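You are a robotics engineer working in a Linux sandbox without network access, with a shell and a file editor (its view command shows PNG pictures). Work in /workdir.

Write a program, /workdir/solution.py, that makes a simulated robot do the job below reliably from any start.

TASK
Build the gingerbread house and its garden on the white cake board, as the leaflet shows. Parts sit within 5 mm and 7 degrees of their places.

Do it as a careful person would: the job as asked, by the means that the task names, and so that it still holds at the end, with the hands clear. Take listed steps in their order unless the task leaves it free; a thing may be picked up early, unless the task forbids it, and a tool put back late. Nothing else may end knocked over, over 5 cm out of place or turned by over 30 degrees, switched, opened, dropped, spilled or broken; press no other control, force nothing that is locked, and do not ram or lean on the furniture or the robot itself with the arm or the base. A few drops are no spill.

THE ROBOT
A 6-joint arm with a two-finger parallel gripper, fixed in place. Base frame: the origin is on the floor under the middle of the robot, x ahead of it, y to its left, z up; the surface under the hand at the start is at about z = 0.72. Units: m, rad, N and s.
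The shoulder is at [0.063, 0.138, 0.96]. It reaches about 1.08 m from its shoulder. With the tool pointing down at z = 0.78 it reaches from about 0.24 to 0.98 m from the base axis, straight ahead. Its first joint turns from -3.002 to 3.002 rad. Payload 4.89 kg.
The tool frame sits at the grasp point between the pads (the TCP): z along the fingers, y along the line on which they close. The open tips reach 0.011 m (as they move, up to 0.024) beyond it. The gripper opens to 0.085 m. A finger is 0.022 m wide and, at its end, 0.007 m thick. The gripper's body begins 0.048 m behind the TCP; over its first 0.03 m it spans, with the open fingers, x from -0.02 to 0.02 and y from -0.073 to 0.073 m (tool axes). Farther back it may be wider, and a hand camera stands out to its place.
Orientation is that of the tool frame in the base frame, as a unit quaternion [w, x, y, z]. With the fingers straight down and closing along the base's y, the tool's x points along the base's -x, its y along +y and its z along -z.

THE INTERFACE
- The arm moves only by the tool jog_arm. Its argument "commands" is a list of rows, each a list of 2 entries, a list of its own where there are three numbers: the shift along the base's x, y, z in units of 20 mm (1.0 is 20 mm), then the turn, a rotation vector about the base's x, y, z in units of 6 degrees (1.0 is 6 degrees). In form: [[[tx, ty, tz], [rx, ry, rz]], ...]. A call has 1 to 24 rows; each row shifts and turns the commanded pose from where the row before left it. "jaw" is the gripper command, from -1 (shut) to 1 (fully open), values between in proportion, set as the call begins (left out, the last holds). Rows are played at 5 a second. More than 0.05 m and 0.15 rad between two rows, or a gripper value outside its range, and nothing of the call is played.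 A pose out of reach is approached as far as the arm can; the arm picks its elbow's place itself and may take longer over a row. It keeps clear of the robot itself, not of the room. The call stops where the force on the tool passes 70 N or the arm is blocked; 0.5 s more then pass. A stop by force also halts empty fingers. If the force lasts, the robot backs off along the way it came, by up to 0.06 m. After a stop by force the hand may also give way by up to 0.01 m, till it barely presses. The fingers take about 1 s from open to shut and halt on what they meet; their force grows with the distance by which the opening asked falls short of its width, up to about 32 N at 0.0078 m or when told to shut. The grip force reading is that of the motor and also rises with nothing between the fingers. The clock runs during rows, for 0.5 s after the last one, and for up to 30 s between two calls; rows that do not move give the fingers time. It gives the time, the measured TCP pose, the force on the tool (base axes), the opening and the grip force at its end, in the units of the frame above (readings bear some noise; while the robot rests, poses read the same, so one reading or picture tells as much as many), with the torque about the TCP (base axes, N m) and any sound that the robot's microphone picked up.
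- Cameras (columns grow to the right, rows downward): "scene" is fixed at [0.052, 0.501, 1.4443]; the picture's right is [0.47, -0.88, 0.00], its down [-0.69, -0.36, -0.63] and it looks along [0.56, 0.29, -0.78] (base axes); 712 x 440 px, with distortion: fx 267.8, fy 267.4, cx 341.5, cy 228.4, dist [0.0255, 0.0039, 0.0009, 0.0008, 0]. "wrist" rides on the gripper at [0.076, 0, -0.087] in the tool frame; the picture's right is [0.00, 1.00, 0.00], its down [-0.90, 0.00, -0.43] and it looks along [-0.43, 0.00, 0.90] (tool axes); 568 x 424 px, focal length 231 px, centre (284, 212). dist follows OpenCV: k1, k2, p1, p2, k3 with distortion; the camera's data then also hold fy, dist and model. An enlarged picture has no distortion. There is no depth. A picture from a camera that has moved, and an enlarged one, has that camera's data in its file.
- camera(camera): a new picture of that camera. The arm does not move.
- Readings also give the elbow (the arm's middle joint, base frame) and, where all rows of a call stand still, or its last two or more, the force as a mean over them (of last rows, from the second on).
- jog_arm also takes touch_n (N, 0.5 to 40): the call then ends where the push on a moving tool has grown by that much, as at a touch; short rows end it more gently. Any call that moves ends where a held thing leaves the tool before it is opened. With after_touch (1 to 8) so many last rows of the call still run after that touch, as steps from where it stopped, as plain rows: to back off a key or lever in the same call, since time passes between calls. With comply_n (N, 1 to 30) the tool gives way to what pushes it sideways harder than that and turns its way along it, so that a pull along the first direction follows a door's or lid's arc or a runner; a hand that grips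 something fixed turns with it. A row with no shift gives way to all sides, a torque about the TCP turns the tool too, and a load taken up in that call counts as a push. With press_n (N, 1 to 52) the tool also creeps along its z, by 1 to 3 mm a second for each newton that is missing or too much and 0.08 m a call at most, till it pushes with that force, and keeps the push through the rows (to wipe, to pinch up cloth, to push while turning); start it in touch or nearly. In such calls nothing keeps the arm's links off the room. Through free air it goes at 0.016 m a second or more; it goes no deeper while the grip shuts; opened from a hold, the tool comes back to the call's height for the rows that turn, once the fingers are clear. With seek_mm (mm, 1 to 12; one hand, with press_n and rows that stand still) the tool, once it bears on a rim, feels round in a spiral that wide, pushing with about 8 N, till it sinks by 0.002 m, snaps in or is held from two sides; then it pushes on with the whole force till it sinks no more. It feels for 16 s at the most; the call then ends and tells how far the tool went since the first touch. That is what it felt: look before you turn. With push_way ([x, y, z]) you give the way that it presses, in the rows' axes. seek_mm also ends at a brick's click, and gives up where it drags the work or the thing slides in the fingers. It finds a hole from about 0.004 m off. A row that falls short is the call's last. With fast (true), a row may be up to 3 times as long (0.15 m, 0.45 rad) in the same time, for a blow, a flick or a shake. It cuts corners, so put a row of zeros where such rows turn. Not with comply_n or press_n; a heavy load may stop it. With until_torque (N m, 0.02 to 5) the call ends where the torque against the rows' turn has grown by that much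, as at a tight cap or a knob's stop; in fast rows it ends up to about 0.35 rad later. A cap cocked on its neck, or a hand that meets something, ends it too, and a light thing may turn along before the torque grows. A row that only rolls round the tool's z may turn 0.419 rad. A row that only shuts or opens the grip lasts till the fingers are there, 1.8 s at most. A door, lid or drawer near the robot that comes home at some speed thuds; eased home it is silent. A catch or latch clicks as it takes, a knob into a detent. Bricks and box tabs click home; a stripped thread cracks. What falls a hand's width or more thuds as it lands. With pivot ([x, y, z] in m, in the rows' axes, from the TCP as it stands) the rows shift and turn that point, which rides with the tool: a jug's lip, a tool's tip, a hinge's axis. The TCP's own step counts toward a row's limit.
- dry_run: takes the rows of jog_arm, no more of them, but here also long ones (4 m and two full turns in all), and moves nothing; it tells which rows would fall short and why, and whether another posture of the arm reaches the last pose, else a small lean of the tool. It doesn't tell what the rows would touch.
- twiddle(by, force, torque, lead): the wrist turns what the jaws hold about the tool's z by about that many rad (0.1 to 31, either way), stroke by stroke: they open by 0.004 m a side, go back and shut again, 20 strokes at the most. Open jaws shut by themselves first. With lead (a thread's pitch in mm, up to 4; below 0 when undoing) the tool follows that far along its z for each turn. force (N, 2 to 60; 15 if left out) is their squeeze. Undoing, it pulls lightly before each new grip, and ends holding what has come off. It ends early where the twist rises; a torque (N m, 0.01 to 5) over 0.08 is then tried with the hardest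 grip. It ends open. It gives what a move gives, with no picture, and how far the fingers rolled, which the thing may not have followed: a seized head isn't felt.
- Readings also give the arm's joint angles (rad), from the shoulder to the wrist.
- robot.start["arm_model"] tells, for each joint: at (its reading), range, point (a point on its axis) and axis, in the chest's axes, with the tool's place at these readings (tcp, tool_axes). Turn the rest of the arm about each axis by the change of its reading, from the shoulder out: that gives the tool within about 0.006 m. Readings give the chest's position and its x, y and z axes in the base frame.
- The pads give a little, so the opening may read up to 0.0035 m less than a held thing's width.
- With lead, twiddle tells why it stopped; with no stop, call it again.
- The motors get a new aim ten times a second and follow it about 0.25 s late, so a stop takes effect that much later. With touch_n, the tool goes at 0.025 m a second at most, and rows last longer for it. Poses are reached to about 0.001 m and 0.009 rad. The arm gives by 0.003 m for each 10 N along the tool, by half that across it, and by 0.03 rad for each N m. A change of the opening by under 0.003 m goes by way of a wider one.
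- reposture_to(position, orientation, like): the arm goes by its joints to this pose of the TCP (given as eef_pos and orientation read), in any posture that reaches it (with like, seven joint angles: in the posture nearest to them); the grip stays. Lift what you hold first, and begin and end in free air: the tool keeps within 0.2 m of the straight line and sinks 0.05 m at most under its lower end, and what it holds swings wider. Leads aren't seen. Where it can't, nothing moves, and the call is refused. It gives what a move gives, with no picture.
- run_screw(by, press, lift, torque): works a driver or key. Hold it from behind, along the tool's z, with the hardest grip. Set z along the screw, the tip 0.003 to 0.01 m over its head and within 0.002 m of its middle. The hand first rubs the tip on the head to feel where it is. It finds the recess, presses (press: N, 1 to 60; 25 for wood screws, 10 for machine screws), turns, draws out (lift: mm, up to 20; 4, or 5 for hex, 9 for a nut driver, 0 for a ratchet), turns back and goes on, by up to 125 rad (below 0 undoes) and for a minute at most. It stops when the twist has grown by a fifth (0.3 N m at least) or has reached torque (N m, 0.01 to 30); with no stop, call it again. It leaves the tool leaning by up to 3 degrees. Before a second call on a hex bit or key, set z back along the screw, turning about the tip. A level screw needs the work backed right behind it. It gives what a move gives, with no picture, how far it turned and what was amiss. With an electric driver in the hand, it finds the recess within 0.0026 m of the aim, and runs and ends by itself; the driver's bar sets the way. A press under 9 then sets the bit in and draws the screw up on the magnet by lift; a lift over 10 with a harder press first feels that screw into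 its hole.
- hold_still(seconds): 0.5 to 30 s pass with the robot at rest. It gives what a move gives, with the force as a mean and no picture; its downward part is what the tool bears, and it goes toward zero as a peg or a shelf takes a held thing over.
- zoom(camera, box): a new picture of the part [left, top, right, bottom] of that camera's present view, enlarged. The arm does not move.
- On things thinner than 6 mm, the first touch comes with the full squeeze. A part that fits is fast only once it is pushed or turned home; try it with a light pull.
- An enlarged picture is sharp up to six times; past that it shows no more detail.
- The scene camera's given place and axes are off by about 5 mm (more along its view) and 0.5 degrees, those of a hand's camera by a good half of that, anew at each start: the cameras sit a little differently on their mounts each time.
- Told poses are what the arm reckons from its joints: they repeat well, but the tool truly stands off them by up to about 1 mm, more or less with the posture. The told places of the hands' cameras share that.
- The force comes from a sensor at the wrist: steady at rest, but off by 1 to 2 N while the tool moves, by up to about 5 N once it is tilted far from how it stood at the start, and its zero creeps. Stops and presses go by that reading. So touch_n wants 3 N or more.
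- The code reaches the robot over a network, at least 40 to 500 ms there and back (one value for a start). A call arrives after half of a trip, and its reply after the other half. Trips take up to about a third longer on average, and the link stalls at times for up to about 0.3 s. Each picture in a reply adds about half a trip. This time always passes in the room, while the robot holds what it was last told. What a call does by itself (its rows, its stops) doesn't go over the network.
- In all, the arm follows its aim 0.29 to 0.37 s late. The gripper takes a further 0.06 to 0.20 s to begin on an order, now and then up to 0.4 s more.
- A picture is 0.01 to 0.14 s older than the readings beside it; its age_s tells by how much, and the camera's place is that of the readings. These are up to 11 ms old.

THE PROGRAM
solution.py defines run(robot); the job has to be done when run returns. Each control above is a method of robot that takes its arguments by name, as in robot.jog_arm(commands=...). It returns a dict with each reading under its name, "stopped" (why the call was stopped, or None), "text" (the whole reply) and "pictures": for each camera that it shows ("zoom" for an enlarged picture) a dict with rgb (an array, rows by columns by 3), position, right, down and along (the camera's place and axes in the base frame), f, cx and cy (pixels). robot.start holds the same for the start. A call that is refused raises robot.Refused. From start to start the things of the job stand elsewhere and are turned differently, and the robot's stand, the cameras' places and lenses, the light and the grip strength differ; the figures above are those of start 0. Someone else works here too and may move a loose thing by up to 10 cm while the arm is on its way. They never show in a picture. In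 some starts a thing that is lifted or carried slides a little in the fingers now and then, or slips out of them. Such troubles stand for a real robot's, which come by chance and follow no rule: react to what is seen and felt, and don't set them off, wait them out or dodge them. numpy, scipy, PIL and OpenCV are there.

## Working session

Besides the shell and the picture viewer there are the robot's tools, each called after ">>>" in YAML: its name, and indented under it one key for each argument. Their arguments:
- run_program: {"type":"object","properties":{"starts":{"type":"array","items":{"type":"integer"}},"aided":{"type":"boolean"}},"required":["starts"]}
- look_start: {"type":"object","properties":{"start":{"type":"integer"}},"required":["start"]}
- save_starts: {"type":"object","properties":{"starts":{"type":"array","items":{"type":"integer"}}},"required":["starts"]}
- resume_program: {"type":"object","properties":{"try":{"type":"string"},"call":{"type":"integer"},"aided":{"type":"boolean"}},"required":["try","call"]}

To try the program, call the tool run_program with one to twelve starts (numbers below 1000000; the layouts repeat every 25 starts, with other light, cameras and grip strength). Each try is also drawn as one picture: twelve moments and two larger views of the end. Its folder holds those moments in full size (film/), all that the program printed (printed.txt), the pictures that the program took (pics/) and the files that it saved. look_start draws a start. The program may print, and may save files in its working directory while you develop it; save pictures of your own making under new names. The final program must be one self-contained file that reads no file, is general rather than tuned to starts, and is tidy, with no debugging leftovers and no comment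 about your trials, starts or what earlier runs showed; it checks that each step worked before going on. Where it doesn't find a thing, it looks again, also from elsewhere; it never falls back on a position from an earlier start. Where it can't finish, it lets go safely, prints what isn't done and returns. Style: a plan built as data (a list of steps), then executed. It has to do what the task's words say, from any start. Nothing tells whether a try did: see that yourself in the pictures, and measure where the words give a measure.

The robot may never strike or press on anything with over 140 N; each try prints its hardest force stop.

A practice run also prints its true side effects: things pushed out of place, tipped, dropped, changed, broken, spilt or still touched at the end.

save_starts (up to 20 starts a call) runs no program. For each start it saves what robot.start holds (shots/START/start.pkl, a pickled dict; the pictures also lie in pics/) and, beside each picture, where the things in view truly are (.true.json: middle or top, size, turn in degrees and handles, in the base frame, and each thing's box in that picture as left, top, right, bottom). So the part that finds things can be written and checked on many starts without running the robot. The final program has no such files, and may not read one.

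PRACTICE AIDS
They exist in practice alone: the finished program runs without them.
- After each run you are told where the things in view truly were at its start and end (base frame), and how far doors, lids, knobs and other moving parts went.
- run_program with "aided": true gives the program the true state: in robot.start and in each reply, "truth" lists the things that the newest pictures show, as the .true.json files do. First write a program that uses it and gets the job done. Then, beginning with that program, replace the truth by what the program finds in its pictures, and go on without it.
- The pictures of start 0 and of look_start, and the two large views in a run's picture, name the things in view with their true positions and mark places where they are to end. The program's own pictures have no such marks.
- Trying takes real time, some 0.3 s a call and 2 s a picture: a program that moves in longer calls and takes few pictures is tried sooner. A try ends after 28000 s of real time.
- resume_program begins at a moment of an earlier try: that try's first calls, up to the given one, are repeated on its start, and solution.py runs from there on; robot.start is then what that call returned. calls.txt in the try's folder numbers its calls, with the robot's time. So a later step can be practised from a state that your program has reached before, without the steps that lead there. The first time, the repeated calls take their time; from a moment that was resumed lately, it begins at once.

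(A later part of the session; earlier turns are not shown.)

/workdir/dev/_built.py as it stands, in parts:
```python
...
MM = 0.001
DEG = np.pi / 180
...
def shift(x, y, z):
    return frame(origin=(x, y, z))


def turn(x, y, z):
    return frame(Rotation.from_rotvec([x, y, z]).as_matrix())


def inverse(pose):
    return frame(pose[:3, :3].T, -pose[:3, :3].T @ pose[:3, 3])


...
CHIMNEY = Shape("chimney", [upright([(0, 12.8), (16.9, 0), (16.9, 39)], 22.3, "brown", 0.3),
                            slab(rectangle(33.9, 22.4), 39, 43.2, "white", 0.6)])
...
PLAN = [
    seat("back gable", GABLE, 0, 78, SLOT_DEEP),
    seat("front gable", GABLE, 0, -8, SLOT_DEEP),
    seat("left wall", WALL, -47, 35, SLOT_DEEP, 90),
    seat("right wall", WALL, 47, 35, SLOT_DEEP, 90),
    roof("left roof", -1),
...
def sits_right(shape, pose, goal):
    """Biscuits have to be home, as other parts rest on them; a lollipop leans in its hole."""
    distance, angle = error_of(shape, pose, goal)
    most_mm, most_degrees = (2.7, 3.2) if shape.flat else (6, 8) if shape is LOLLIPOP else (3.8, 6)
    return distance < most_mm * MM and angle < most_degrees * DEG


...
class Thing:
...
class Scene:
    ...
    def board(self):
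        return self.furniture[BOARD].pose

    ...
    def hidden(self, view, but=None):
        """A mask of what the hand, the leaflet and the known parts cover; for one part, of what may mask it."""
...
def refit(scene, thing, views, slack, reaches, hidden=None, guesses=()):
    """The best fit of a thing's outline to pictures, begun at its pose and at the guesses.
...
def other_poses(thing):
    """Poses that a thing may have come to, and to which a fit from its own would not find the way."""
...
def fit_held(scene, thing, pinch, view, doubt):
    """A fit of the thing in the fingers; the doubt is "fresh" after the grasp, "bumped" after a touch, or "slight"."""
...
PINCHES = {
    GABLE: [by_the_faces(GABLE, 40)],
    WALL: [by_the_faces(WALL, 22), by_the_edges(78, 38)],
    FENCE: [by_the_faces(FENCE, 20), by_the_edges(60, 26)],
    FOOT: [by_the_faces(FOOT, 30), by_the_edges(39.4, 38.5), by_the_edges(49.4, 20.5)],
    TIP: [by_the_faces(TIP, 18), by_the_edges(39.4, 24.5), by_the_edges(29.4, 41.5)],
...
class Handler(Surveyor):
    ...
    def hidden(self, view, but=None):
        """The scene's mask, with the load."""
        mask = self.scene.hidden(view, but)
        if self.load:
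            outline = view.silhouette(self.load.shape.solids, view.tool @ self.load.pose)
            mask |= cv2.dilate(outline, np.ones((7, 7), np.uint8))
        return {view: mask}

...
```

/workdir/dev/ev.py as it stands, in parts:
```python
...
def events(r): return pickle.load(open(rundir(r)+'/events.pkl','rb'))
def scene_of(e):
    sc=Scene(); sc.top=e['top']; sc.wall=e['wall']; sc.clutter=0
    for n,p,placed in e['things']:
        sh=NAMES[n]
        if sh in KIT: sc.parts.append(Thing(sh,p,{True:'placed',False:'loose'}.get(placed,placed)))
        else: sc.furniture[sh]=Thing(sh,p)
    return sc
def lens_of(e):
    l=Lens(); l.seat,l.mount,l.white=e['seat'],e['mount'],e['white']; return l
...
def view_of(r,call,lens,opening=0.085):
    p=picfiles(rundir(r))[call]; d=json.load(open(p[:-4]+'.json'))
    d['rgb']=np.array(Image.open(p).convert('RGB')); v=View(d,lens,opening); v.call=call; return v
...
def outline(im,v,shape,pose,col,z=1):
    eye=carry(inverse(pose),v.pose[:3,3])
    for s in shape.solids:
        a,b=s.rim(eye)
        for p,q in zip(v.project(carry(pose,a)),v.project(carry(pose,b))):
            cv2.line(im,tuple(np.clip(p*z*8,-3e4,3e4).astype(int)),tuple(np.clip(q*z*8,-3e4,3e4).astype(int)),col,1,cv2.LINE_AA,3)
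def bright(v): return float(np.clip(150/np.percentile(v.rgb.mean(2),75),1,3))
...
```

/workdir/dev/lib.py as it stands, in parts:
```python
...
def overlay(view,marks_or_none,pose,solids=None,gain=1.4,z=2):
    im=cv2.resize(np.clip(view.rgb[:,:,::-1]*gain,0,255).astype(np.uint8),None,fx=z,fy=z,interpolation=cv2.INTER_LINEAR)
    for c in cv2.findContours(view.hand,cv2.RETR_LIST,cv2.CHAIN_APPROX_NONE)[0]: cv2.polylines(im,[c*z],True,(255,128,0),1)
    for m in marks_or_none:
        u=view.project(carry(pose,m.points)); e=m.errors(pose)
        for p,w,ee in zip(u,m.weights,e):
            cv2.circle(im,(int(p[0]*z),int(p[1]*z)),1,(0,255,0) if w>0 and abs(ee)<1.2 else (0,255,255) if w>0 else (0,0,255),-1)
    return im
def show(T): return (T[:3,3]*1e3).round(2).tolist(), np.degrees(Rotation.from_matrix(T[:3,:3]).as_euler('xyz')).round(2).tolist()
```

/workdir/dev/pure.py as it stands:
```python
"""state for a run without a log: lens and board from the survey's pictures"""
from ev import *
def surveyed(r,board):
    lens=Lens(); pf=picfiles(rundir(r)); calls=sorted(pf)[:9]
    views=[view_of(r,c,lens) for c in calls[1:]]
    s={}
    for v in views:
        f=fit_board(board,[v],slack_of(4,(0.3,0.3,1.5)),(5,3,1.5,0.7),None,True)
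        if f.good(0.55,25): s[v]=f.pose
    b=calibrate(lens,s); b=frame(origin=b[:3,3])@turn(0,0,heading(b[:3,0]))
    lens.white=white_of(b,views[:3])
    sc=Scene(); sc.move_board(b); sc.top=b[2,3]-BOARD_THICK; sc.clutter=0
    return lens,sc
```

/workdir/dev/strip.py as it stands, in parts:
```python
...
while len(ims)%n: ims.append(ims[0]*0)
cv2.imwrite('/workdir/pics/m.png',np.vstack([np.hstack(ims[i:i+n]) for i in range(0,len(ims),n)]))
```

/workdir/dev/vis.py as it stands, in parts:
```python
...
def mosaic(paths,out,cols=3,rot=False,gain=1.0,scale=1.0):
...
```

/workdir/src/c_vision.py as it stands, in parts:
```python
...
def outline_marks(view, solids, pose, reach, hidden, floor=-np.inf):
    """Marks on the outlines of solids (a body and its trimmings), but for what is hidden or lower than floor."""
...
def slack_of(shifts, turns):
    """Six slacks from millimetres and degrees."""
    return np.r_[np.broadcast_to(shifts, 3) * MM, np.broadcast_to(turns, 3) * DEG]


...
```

```bash
cd /workdir/dev; cat > /tmp/c4.py <<'E'
from pure import *
r='036_start704'
lens,sc=surveyed(r,shift(0.537,0.53,0.738)@turn(0,0,-45*DEG))
for st in PLAN[:6]: sc.parts.append(Thing(st.shape,sc.board@st.place,'placed'))
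goal=sc.board@PLAN[6].place
vs=[view_of(r,c,lens) for c in (299,301,303)]
for dy in (0,7.5,15,-6,4.5):
  for pair in (vs[:2],vs[1:]):
    th=Thing(CHIMNEY,goal@shift(0,dy*MM,0),'placed')
    f=refit(sc,th,pair,slack_of(2,3),(5,3,1.5,0.6),guesses=other_poses(th)); print(dy,'merit %.2f fill %.2f %d/%d'%(f.merit,f.fill,f.count,f.sought),show(inverse(sc.board)@f.pose),sits_right(CHIMNEY,f.pose,th.pose))
ims=[]
def draw(v,sh,pose,sc,th,t=''):
    im=overlay(v,outline_marks(v,sh.solids,pose,2.5,sc.hidden(v,th)),pose,gain=bright(v),z=1); outline(im,v,sh,pose,(255,0,255),1); cv2.putText(im,t,(4,20),0,0.6,(0,255,255),2); ims.append(im)
d='034_start683'; E=events(d)
for c in (214,234):
    e=[e for e in E if e['kind']=='load' and e['views'][0][0]==c][0]
    sc=scene_of(e); v=view_of(d,c,lens_of(e),e['views'][0][1]); th=Thing(CHIMNEY,e['prior'])
    draw(v,CHIMNEY,e['prior'],sc,th,'prior'); draw(v,CHIMNEY,e['fitted'],sc,th,'old'); f=fit_held(sc,th,PINCHES[CHIMNEY][e['load'][1]],v,'fresh'); draw(v,CHIMNEY,f.pose,sc,th,'new')
vis.mosaic(ims,'/workdir/pics/m.png',3,True,scale=1)
E
PYTHONPATH=.:$PYTHONPATH python3 /tmp/c4.py; awk '/STEP chimney/{p=1} /STEP left lolli/{p=0} p' ../runs/034_start683/log.txt | cut -c1-170
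```

```text
0 merit 0.82 fill 1.00 128/151 ([0.03, 43.38, 87.0], [1.2, 0.48, 0.38]) False
0 merit 0.86 fill 1.00 128/145 ([0.43, 42.59, 87.07], [0.31, 0.08, -0.02]) False
7.5 merit 0.84 fill 1.00 130/150 ([0.08, 43.2, 87.09], [1.07, 0.44, 0.32]) True
7.5 merit 0.84 fill 1.00 126/146 ([0.7, 43.29, 86.93], [1.22, -0.31, -0.14]) True
15 merit 0.82 fill 1.00 127/151 ([0.03, 43.42, 86.99], [1.25, 0.49, 0.4]) False
15 merit 0.84 fill 1.00 127/146 ([0.51, 42.75, 87.03], [0.52, -0.04, -0.03]) False
-6 merit 0.83 fill 1.00 129/151 ([0.06, 43.26, 87.05], [1.11, 0.46, 0.34]) False
-6 merit 0.86 fill 1.00 128/145 ([0.35, 42.33, 87.11], [-0.04, 0.18, -0.01]) False
4.5 merit 0.82 fill 1.00 127/151 ([0.08, 42.95, 87.15], [0.83, 0.47, 0.31]) True
4.5 merit 0.86 fill 1.00 128/145 ([0.38, 42.52, 87.09], [0.23, 0.15, 0.0]) True
STEP chimney c200 t454 real 768
   refit c202 chimney merit 0.80 fill 1.00 n 186/229 moved [-0.08, -0.13, 0.66] [1.6, -0.9, 0.4]
   plan cpu 16.1 from [857.0, 423.0, 732.0] up 0.03 lean 11>10 cost 3.96 hold [0.0, 16.6, 25.6] [0.0, 80.0, -90.0] PARK
   refit c208 chimney merit 0.82 fill 1.00 n 216/259 moved [-0.49, -0.12, 0.05] [0.5, -0.9, 0.0]
      c211 t489 follow 1 {'jaw': 31.7} z 748.9 F [-0.5, -0.6, 0.2] open 35.0 sq 11.7 
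   load c214 share 0.83 n 63 grip pt [-0.81, -0.16, 3.01] turn(tool) [-0.2, 4.2, 0.1] foot(world) [1.4, -0.15, -0.86]
   steer c215 n 1 miss [-0.65, -0.17, 0.03] yaw -0.11 F [0.4, -0.7, -0.2] 
   lower c216 free at [-0.9, -0.2, -0.4] F [0.2, -0.5, 0.2] sq 11.7
   lower c217 TOUCH at [-0.9, 0.3, -2.7] F [0.6, -0.5, 0.7] sq 11.2
   FEEL True h -2.7
STEP chimney c219 t506 real 838
   refit c222 chimney merit 0.72 fill 1.00 n 168/228 moved [-0.18, 0.34, 0.51] [-1.2, 0.2, 0.0]
   plan cpu 22.6 from [651.0, 332.0, 738.0] up 0.00 lean 1>0 cost 3.96 hold [0.0, 17.3, 27.0] [90.0, 90.0, 0.0] PARK
   refit c228 chimney merit 0.76 fill 1.00 n 192/249 moved [-0.66, -1.2, 1.39] [0.5, -0.1, -0.2]
      c231 t549 follow 1 {'jaw': 31.7} z 757.1 F [-0.2, 0.0, 0.3] open 33.8 sq 6.6 
   load c234 share 0.72 n 54 grip pt [-0.55, -0.13, 2.47] turn(tool) [-0.2, 3.6, 0.1] foot(world) [0.61, -0.11, -0.77]
   steer c235 n 1 miss [-0.56, 0.66, 0.03] yaw -0.12 F [-0.1, -0.0, -0.4] 
   lower c236 free at [-0.6, 0.8, -0.1] F [-0.2, -0.0, 0.0] sq 6.6
   lower c237 TOUCH at [-0.4, 0.1, -2.3] F [-0.4, 0.2, 0.0] sq 6.5
   FEEL True h -2.3
STEP chimney c239 t562 real 921
   refit c242 chimney merit 0.73 fill 1.00 n 168/226 moved [-0.0, 0.34, 0.49] [-0.6, 0.5, 1.0]
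   refit c248 chimney merit 0.81 fill 1.00 n 259/313 moved [-0.06, -0.73, 1.39] [0.1, -1.5, -0.5]
      c251 t585 follow 1 {'jaw': 31.7} z 758.2 F [-1.4, 0.6, -0.2] open 35.0 sq 9.3 
   load c255 share 0.71 n 36 grip pt [0.79, -0.1, -0.11] turn(tool) [-0.0, -0.3, 0.0] foot(world) [-0.29, -0.37, -0.54]
   board c255 share 1.00 n 245 [0.18, 0.24, 0.26] [0.0, -0.0, -0.1] True
   steer c257 n 1 miss [-0.45, 0.86, -0.05] yaw -0.03 F [-0.7, -1.5, 0.0] 
   lower c258 TOUCH at [-0.1, 0.3, 1.1] F [-0.4, -1.9, 0.7] sq 9.3
   FEEL True h 1.1
   refit c263 chimney merit 0.89 fill 1.00 n 76/81 moved [-0.08, -0.18, 0.81] [0.5, -0.8, -0.0]
   board c263 share 1.00 n 57 [-0.12, -0.27, -0.25] [-0.0, 0.0, 0.0] True
   CHECK chimney True 1.1 mm 1.0 deg merit 0.89 [0.0, 35.4, 87.6] [-0.9, 0.1, 179.9]
```

View /workdir/pics/m.png

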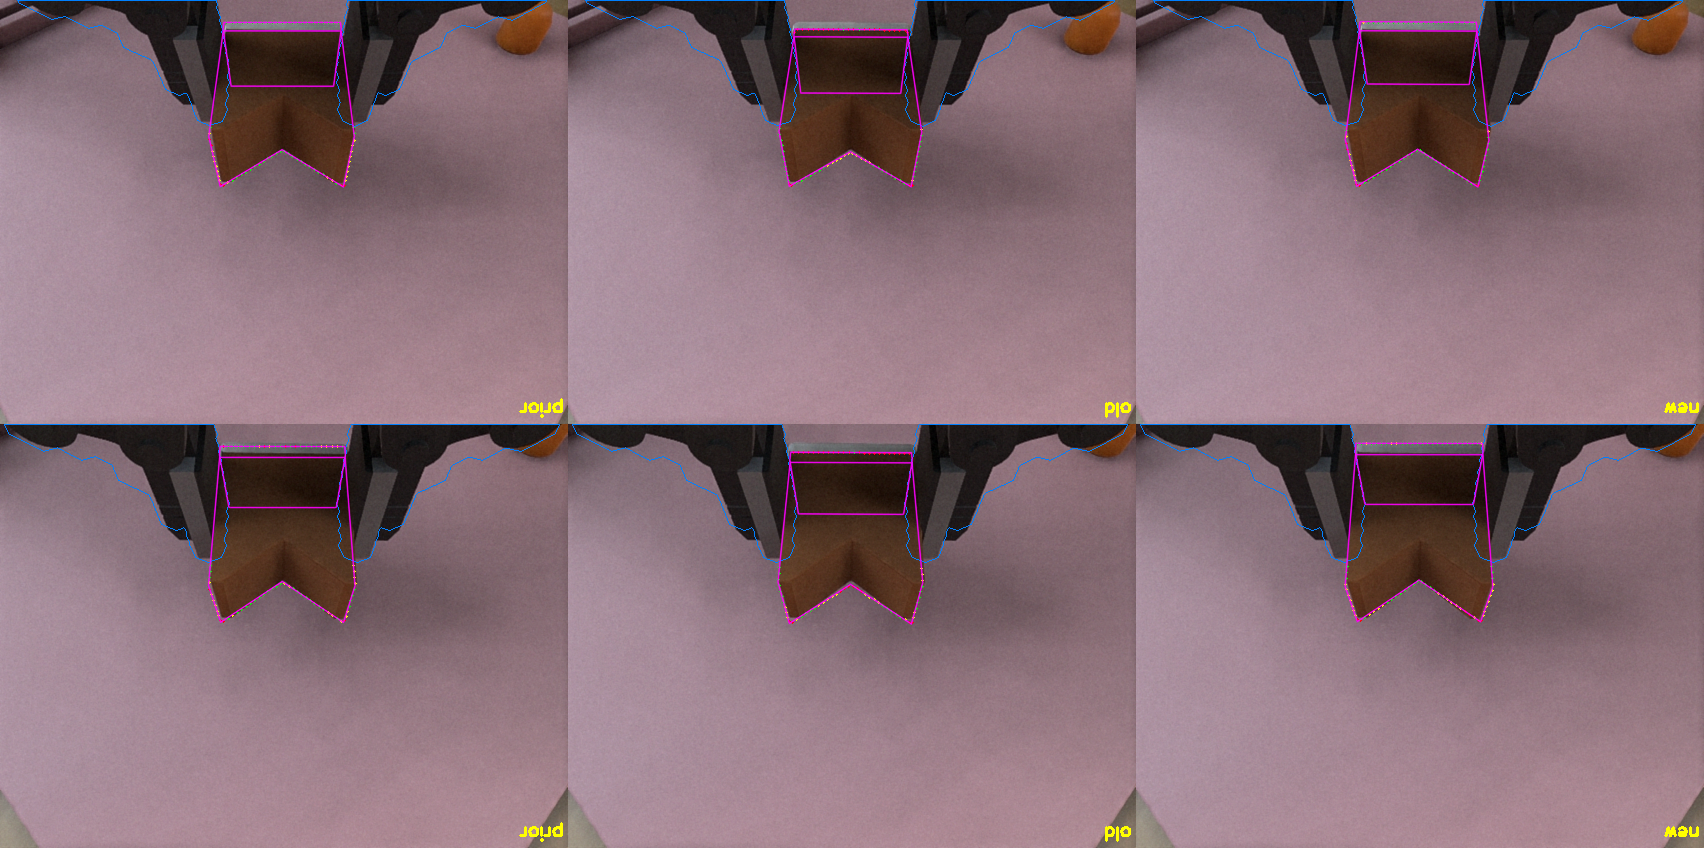

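```bash
cd /workdir && cat dev/mk.sh && dev/mk.sh && awk 'length>120' solution.py | wc -l && python3 -c "import solution; print('ok')" && wc -l solution.py && diff <(cat old/solution_036_pure.py) solution.py
```

```text
#!/bin/bash
# mk.sh exp.py : solution.py = src + experiment
cd /workdir; cat src/*.py "$@" > solution.py; python3 -c "import ast;ast.parse(open('/workdir/solution.py').read())"
0
ok
2418 solution.py
361c361
<     Step("chimney", CHIMNEY, shift(0, 35 * MM, 86.5 * MM), needs=("left roof", "right roof")),
---
>     Step("chimney", CHIMNEY, shift(0, 35 * MM, 88 * MM), needs=("left roof", "right roof")),
708a709,716
> def trimming_judge(lens, colour, on_body):
>     """For white trimming on a body of that colour: not that colour inside; but outside, where it runs over the body."""
>     def judge(inside, outside):
>         backed = np.where(on_body[:, None], softly(lens.kinship(outside, colour) + 0.08, 0.04), 1)
>         return any_step(inside, outside) * softly(-lens.kinship(inside, colour), 0.04) * backed
>     return judge
> 
> 
731c739,740
<             judge = any_step if solid.colour == "white" else judge
---
>             if solid.colour == "white":
>                 judge = trimming_judge(view.lens, solids[0].colour, view.at(whole, (pixels + 6 * normals)[keep], 0))
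1095,1098c1104,1107
<         """How far a part has to be raised from a pose to stand free of everything."""
<         points = carry(pose, shape.cloud)
<         lifts = np.arange(0.15, -MM, -MM)
<         return next((lift for lift in lifts if self.gaps(points + lift * UP, 0.01).min() < 1.5 * MM), 0.0)
---
>         """How far a part has to be raised from a pose to stand free of all that it can rise above."""
>         points, lifts = carry(pose, shape.cloud), np.arange(0.15, -MM, -MM)
>         points = points[self.gaps(points + lifts[0] * UP, 0.01) >= 1.5 * MM]
>         return next((lift for lift in lifts if (self.gaps(points + lift * UP, 0.01) < 1.5 * MM).any()), 0.0)
1102c1111
<         margin, slant = min(self.room(pose, opening, load) - 2 * MM, margin), max(height - pose[2, 3], 0) / 4
---
>         least, slant = min(self.room(pose, opening, load) - 2 * MM, margin), max(height - pose[2, 3], 0) / 4
1105c1114,1116
<         return next((top for top in tops if self.clear(line(pose, top, 0.01), opening, load, margin)), None)
---
>         if height > self.scene.top + 0.25:      # what is near up here, as the wall, is not left by going higher
>             tops = sorted(tops, key=lambda top: self.room(top, opening, load) < 4 * margin)
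>         return next((top for top in tops if self.clear(line(pose, top, 0.01), opening, load, least)), None)
1407a1419,1420
>     if thing.shape in (ROOF, CHIMNEY) and thing.state == "placed":      # along the ridge
>         return [pose @ shift(0, along * MM, 0) for along in (-15, -10, -5, 5, 10, 15)]
1716c1729
<         Round or fallen things are fitted to two views at once, as one leaves in doubt how they lie.
---
>         Round or fallen things and the chimney are fitted to two views at once, as one leaves in doubt how they lie.
1719c1732,1733
<         at_once = 2 if thing.state == "loose" and (thing.shape.round or not thing.upright) else 1
---
>         doubtful = thing.shape is CHIMNEY or thing.state == "loose" and (thing.shape.round or not thing.upright)
>         at_once = 2 if doubtful else 1
2158c2172
<             if height < np.clip(socket / 2, (4.5 if shape is CHIMNEY else 3) * MM, 10 * MM):
---
>             if height < np.clip(socket / 2, 3 * MM, 10 * MM):
```

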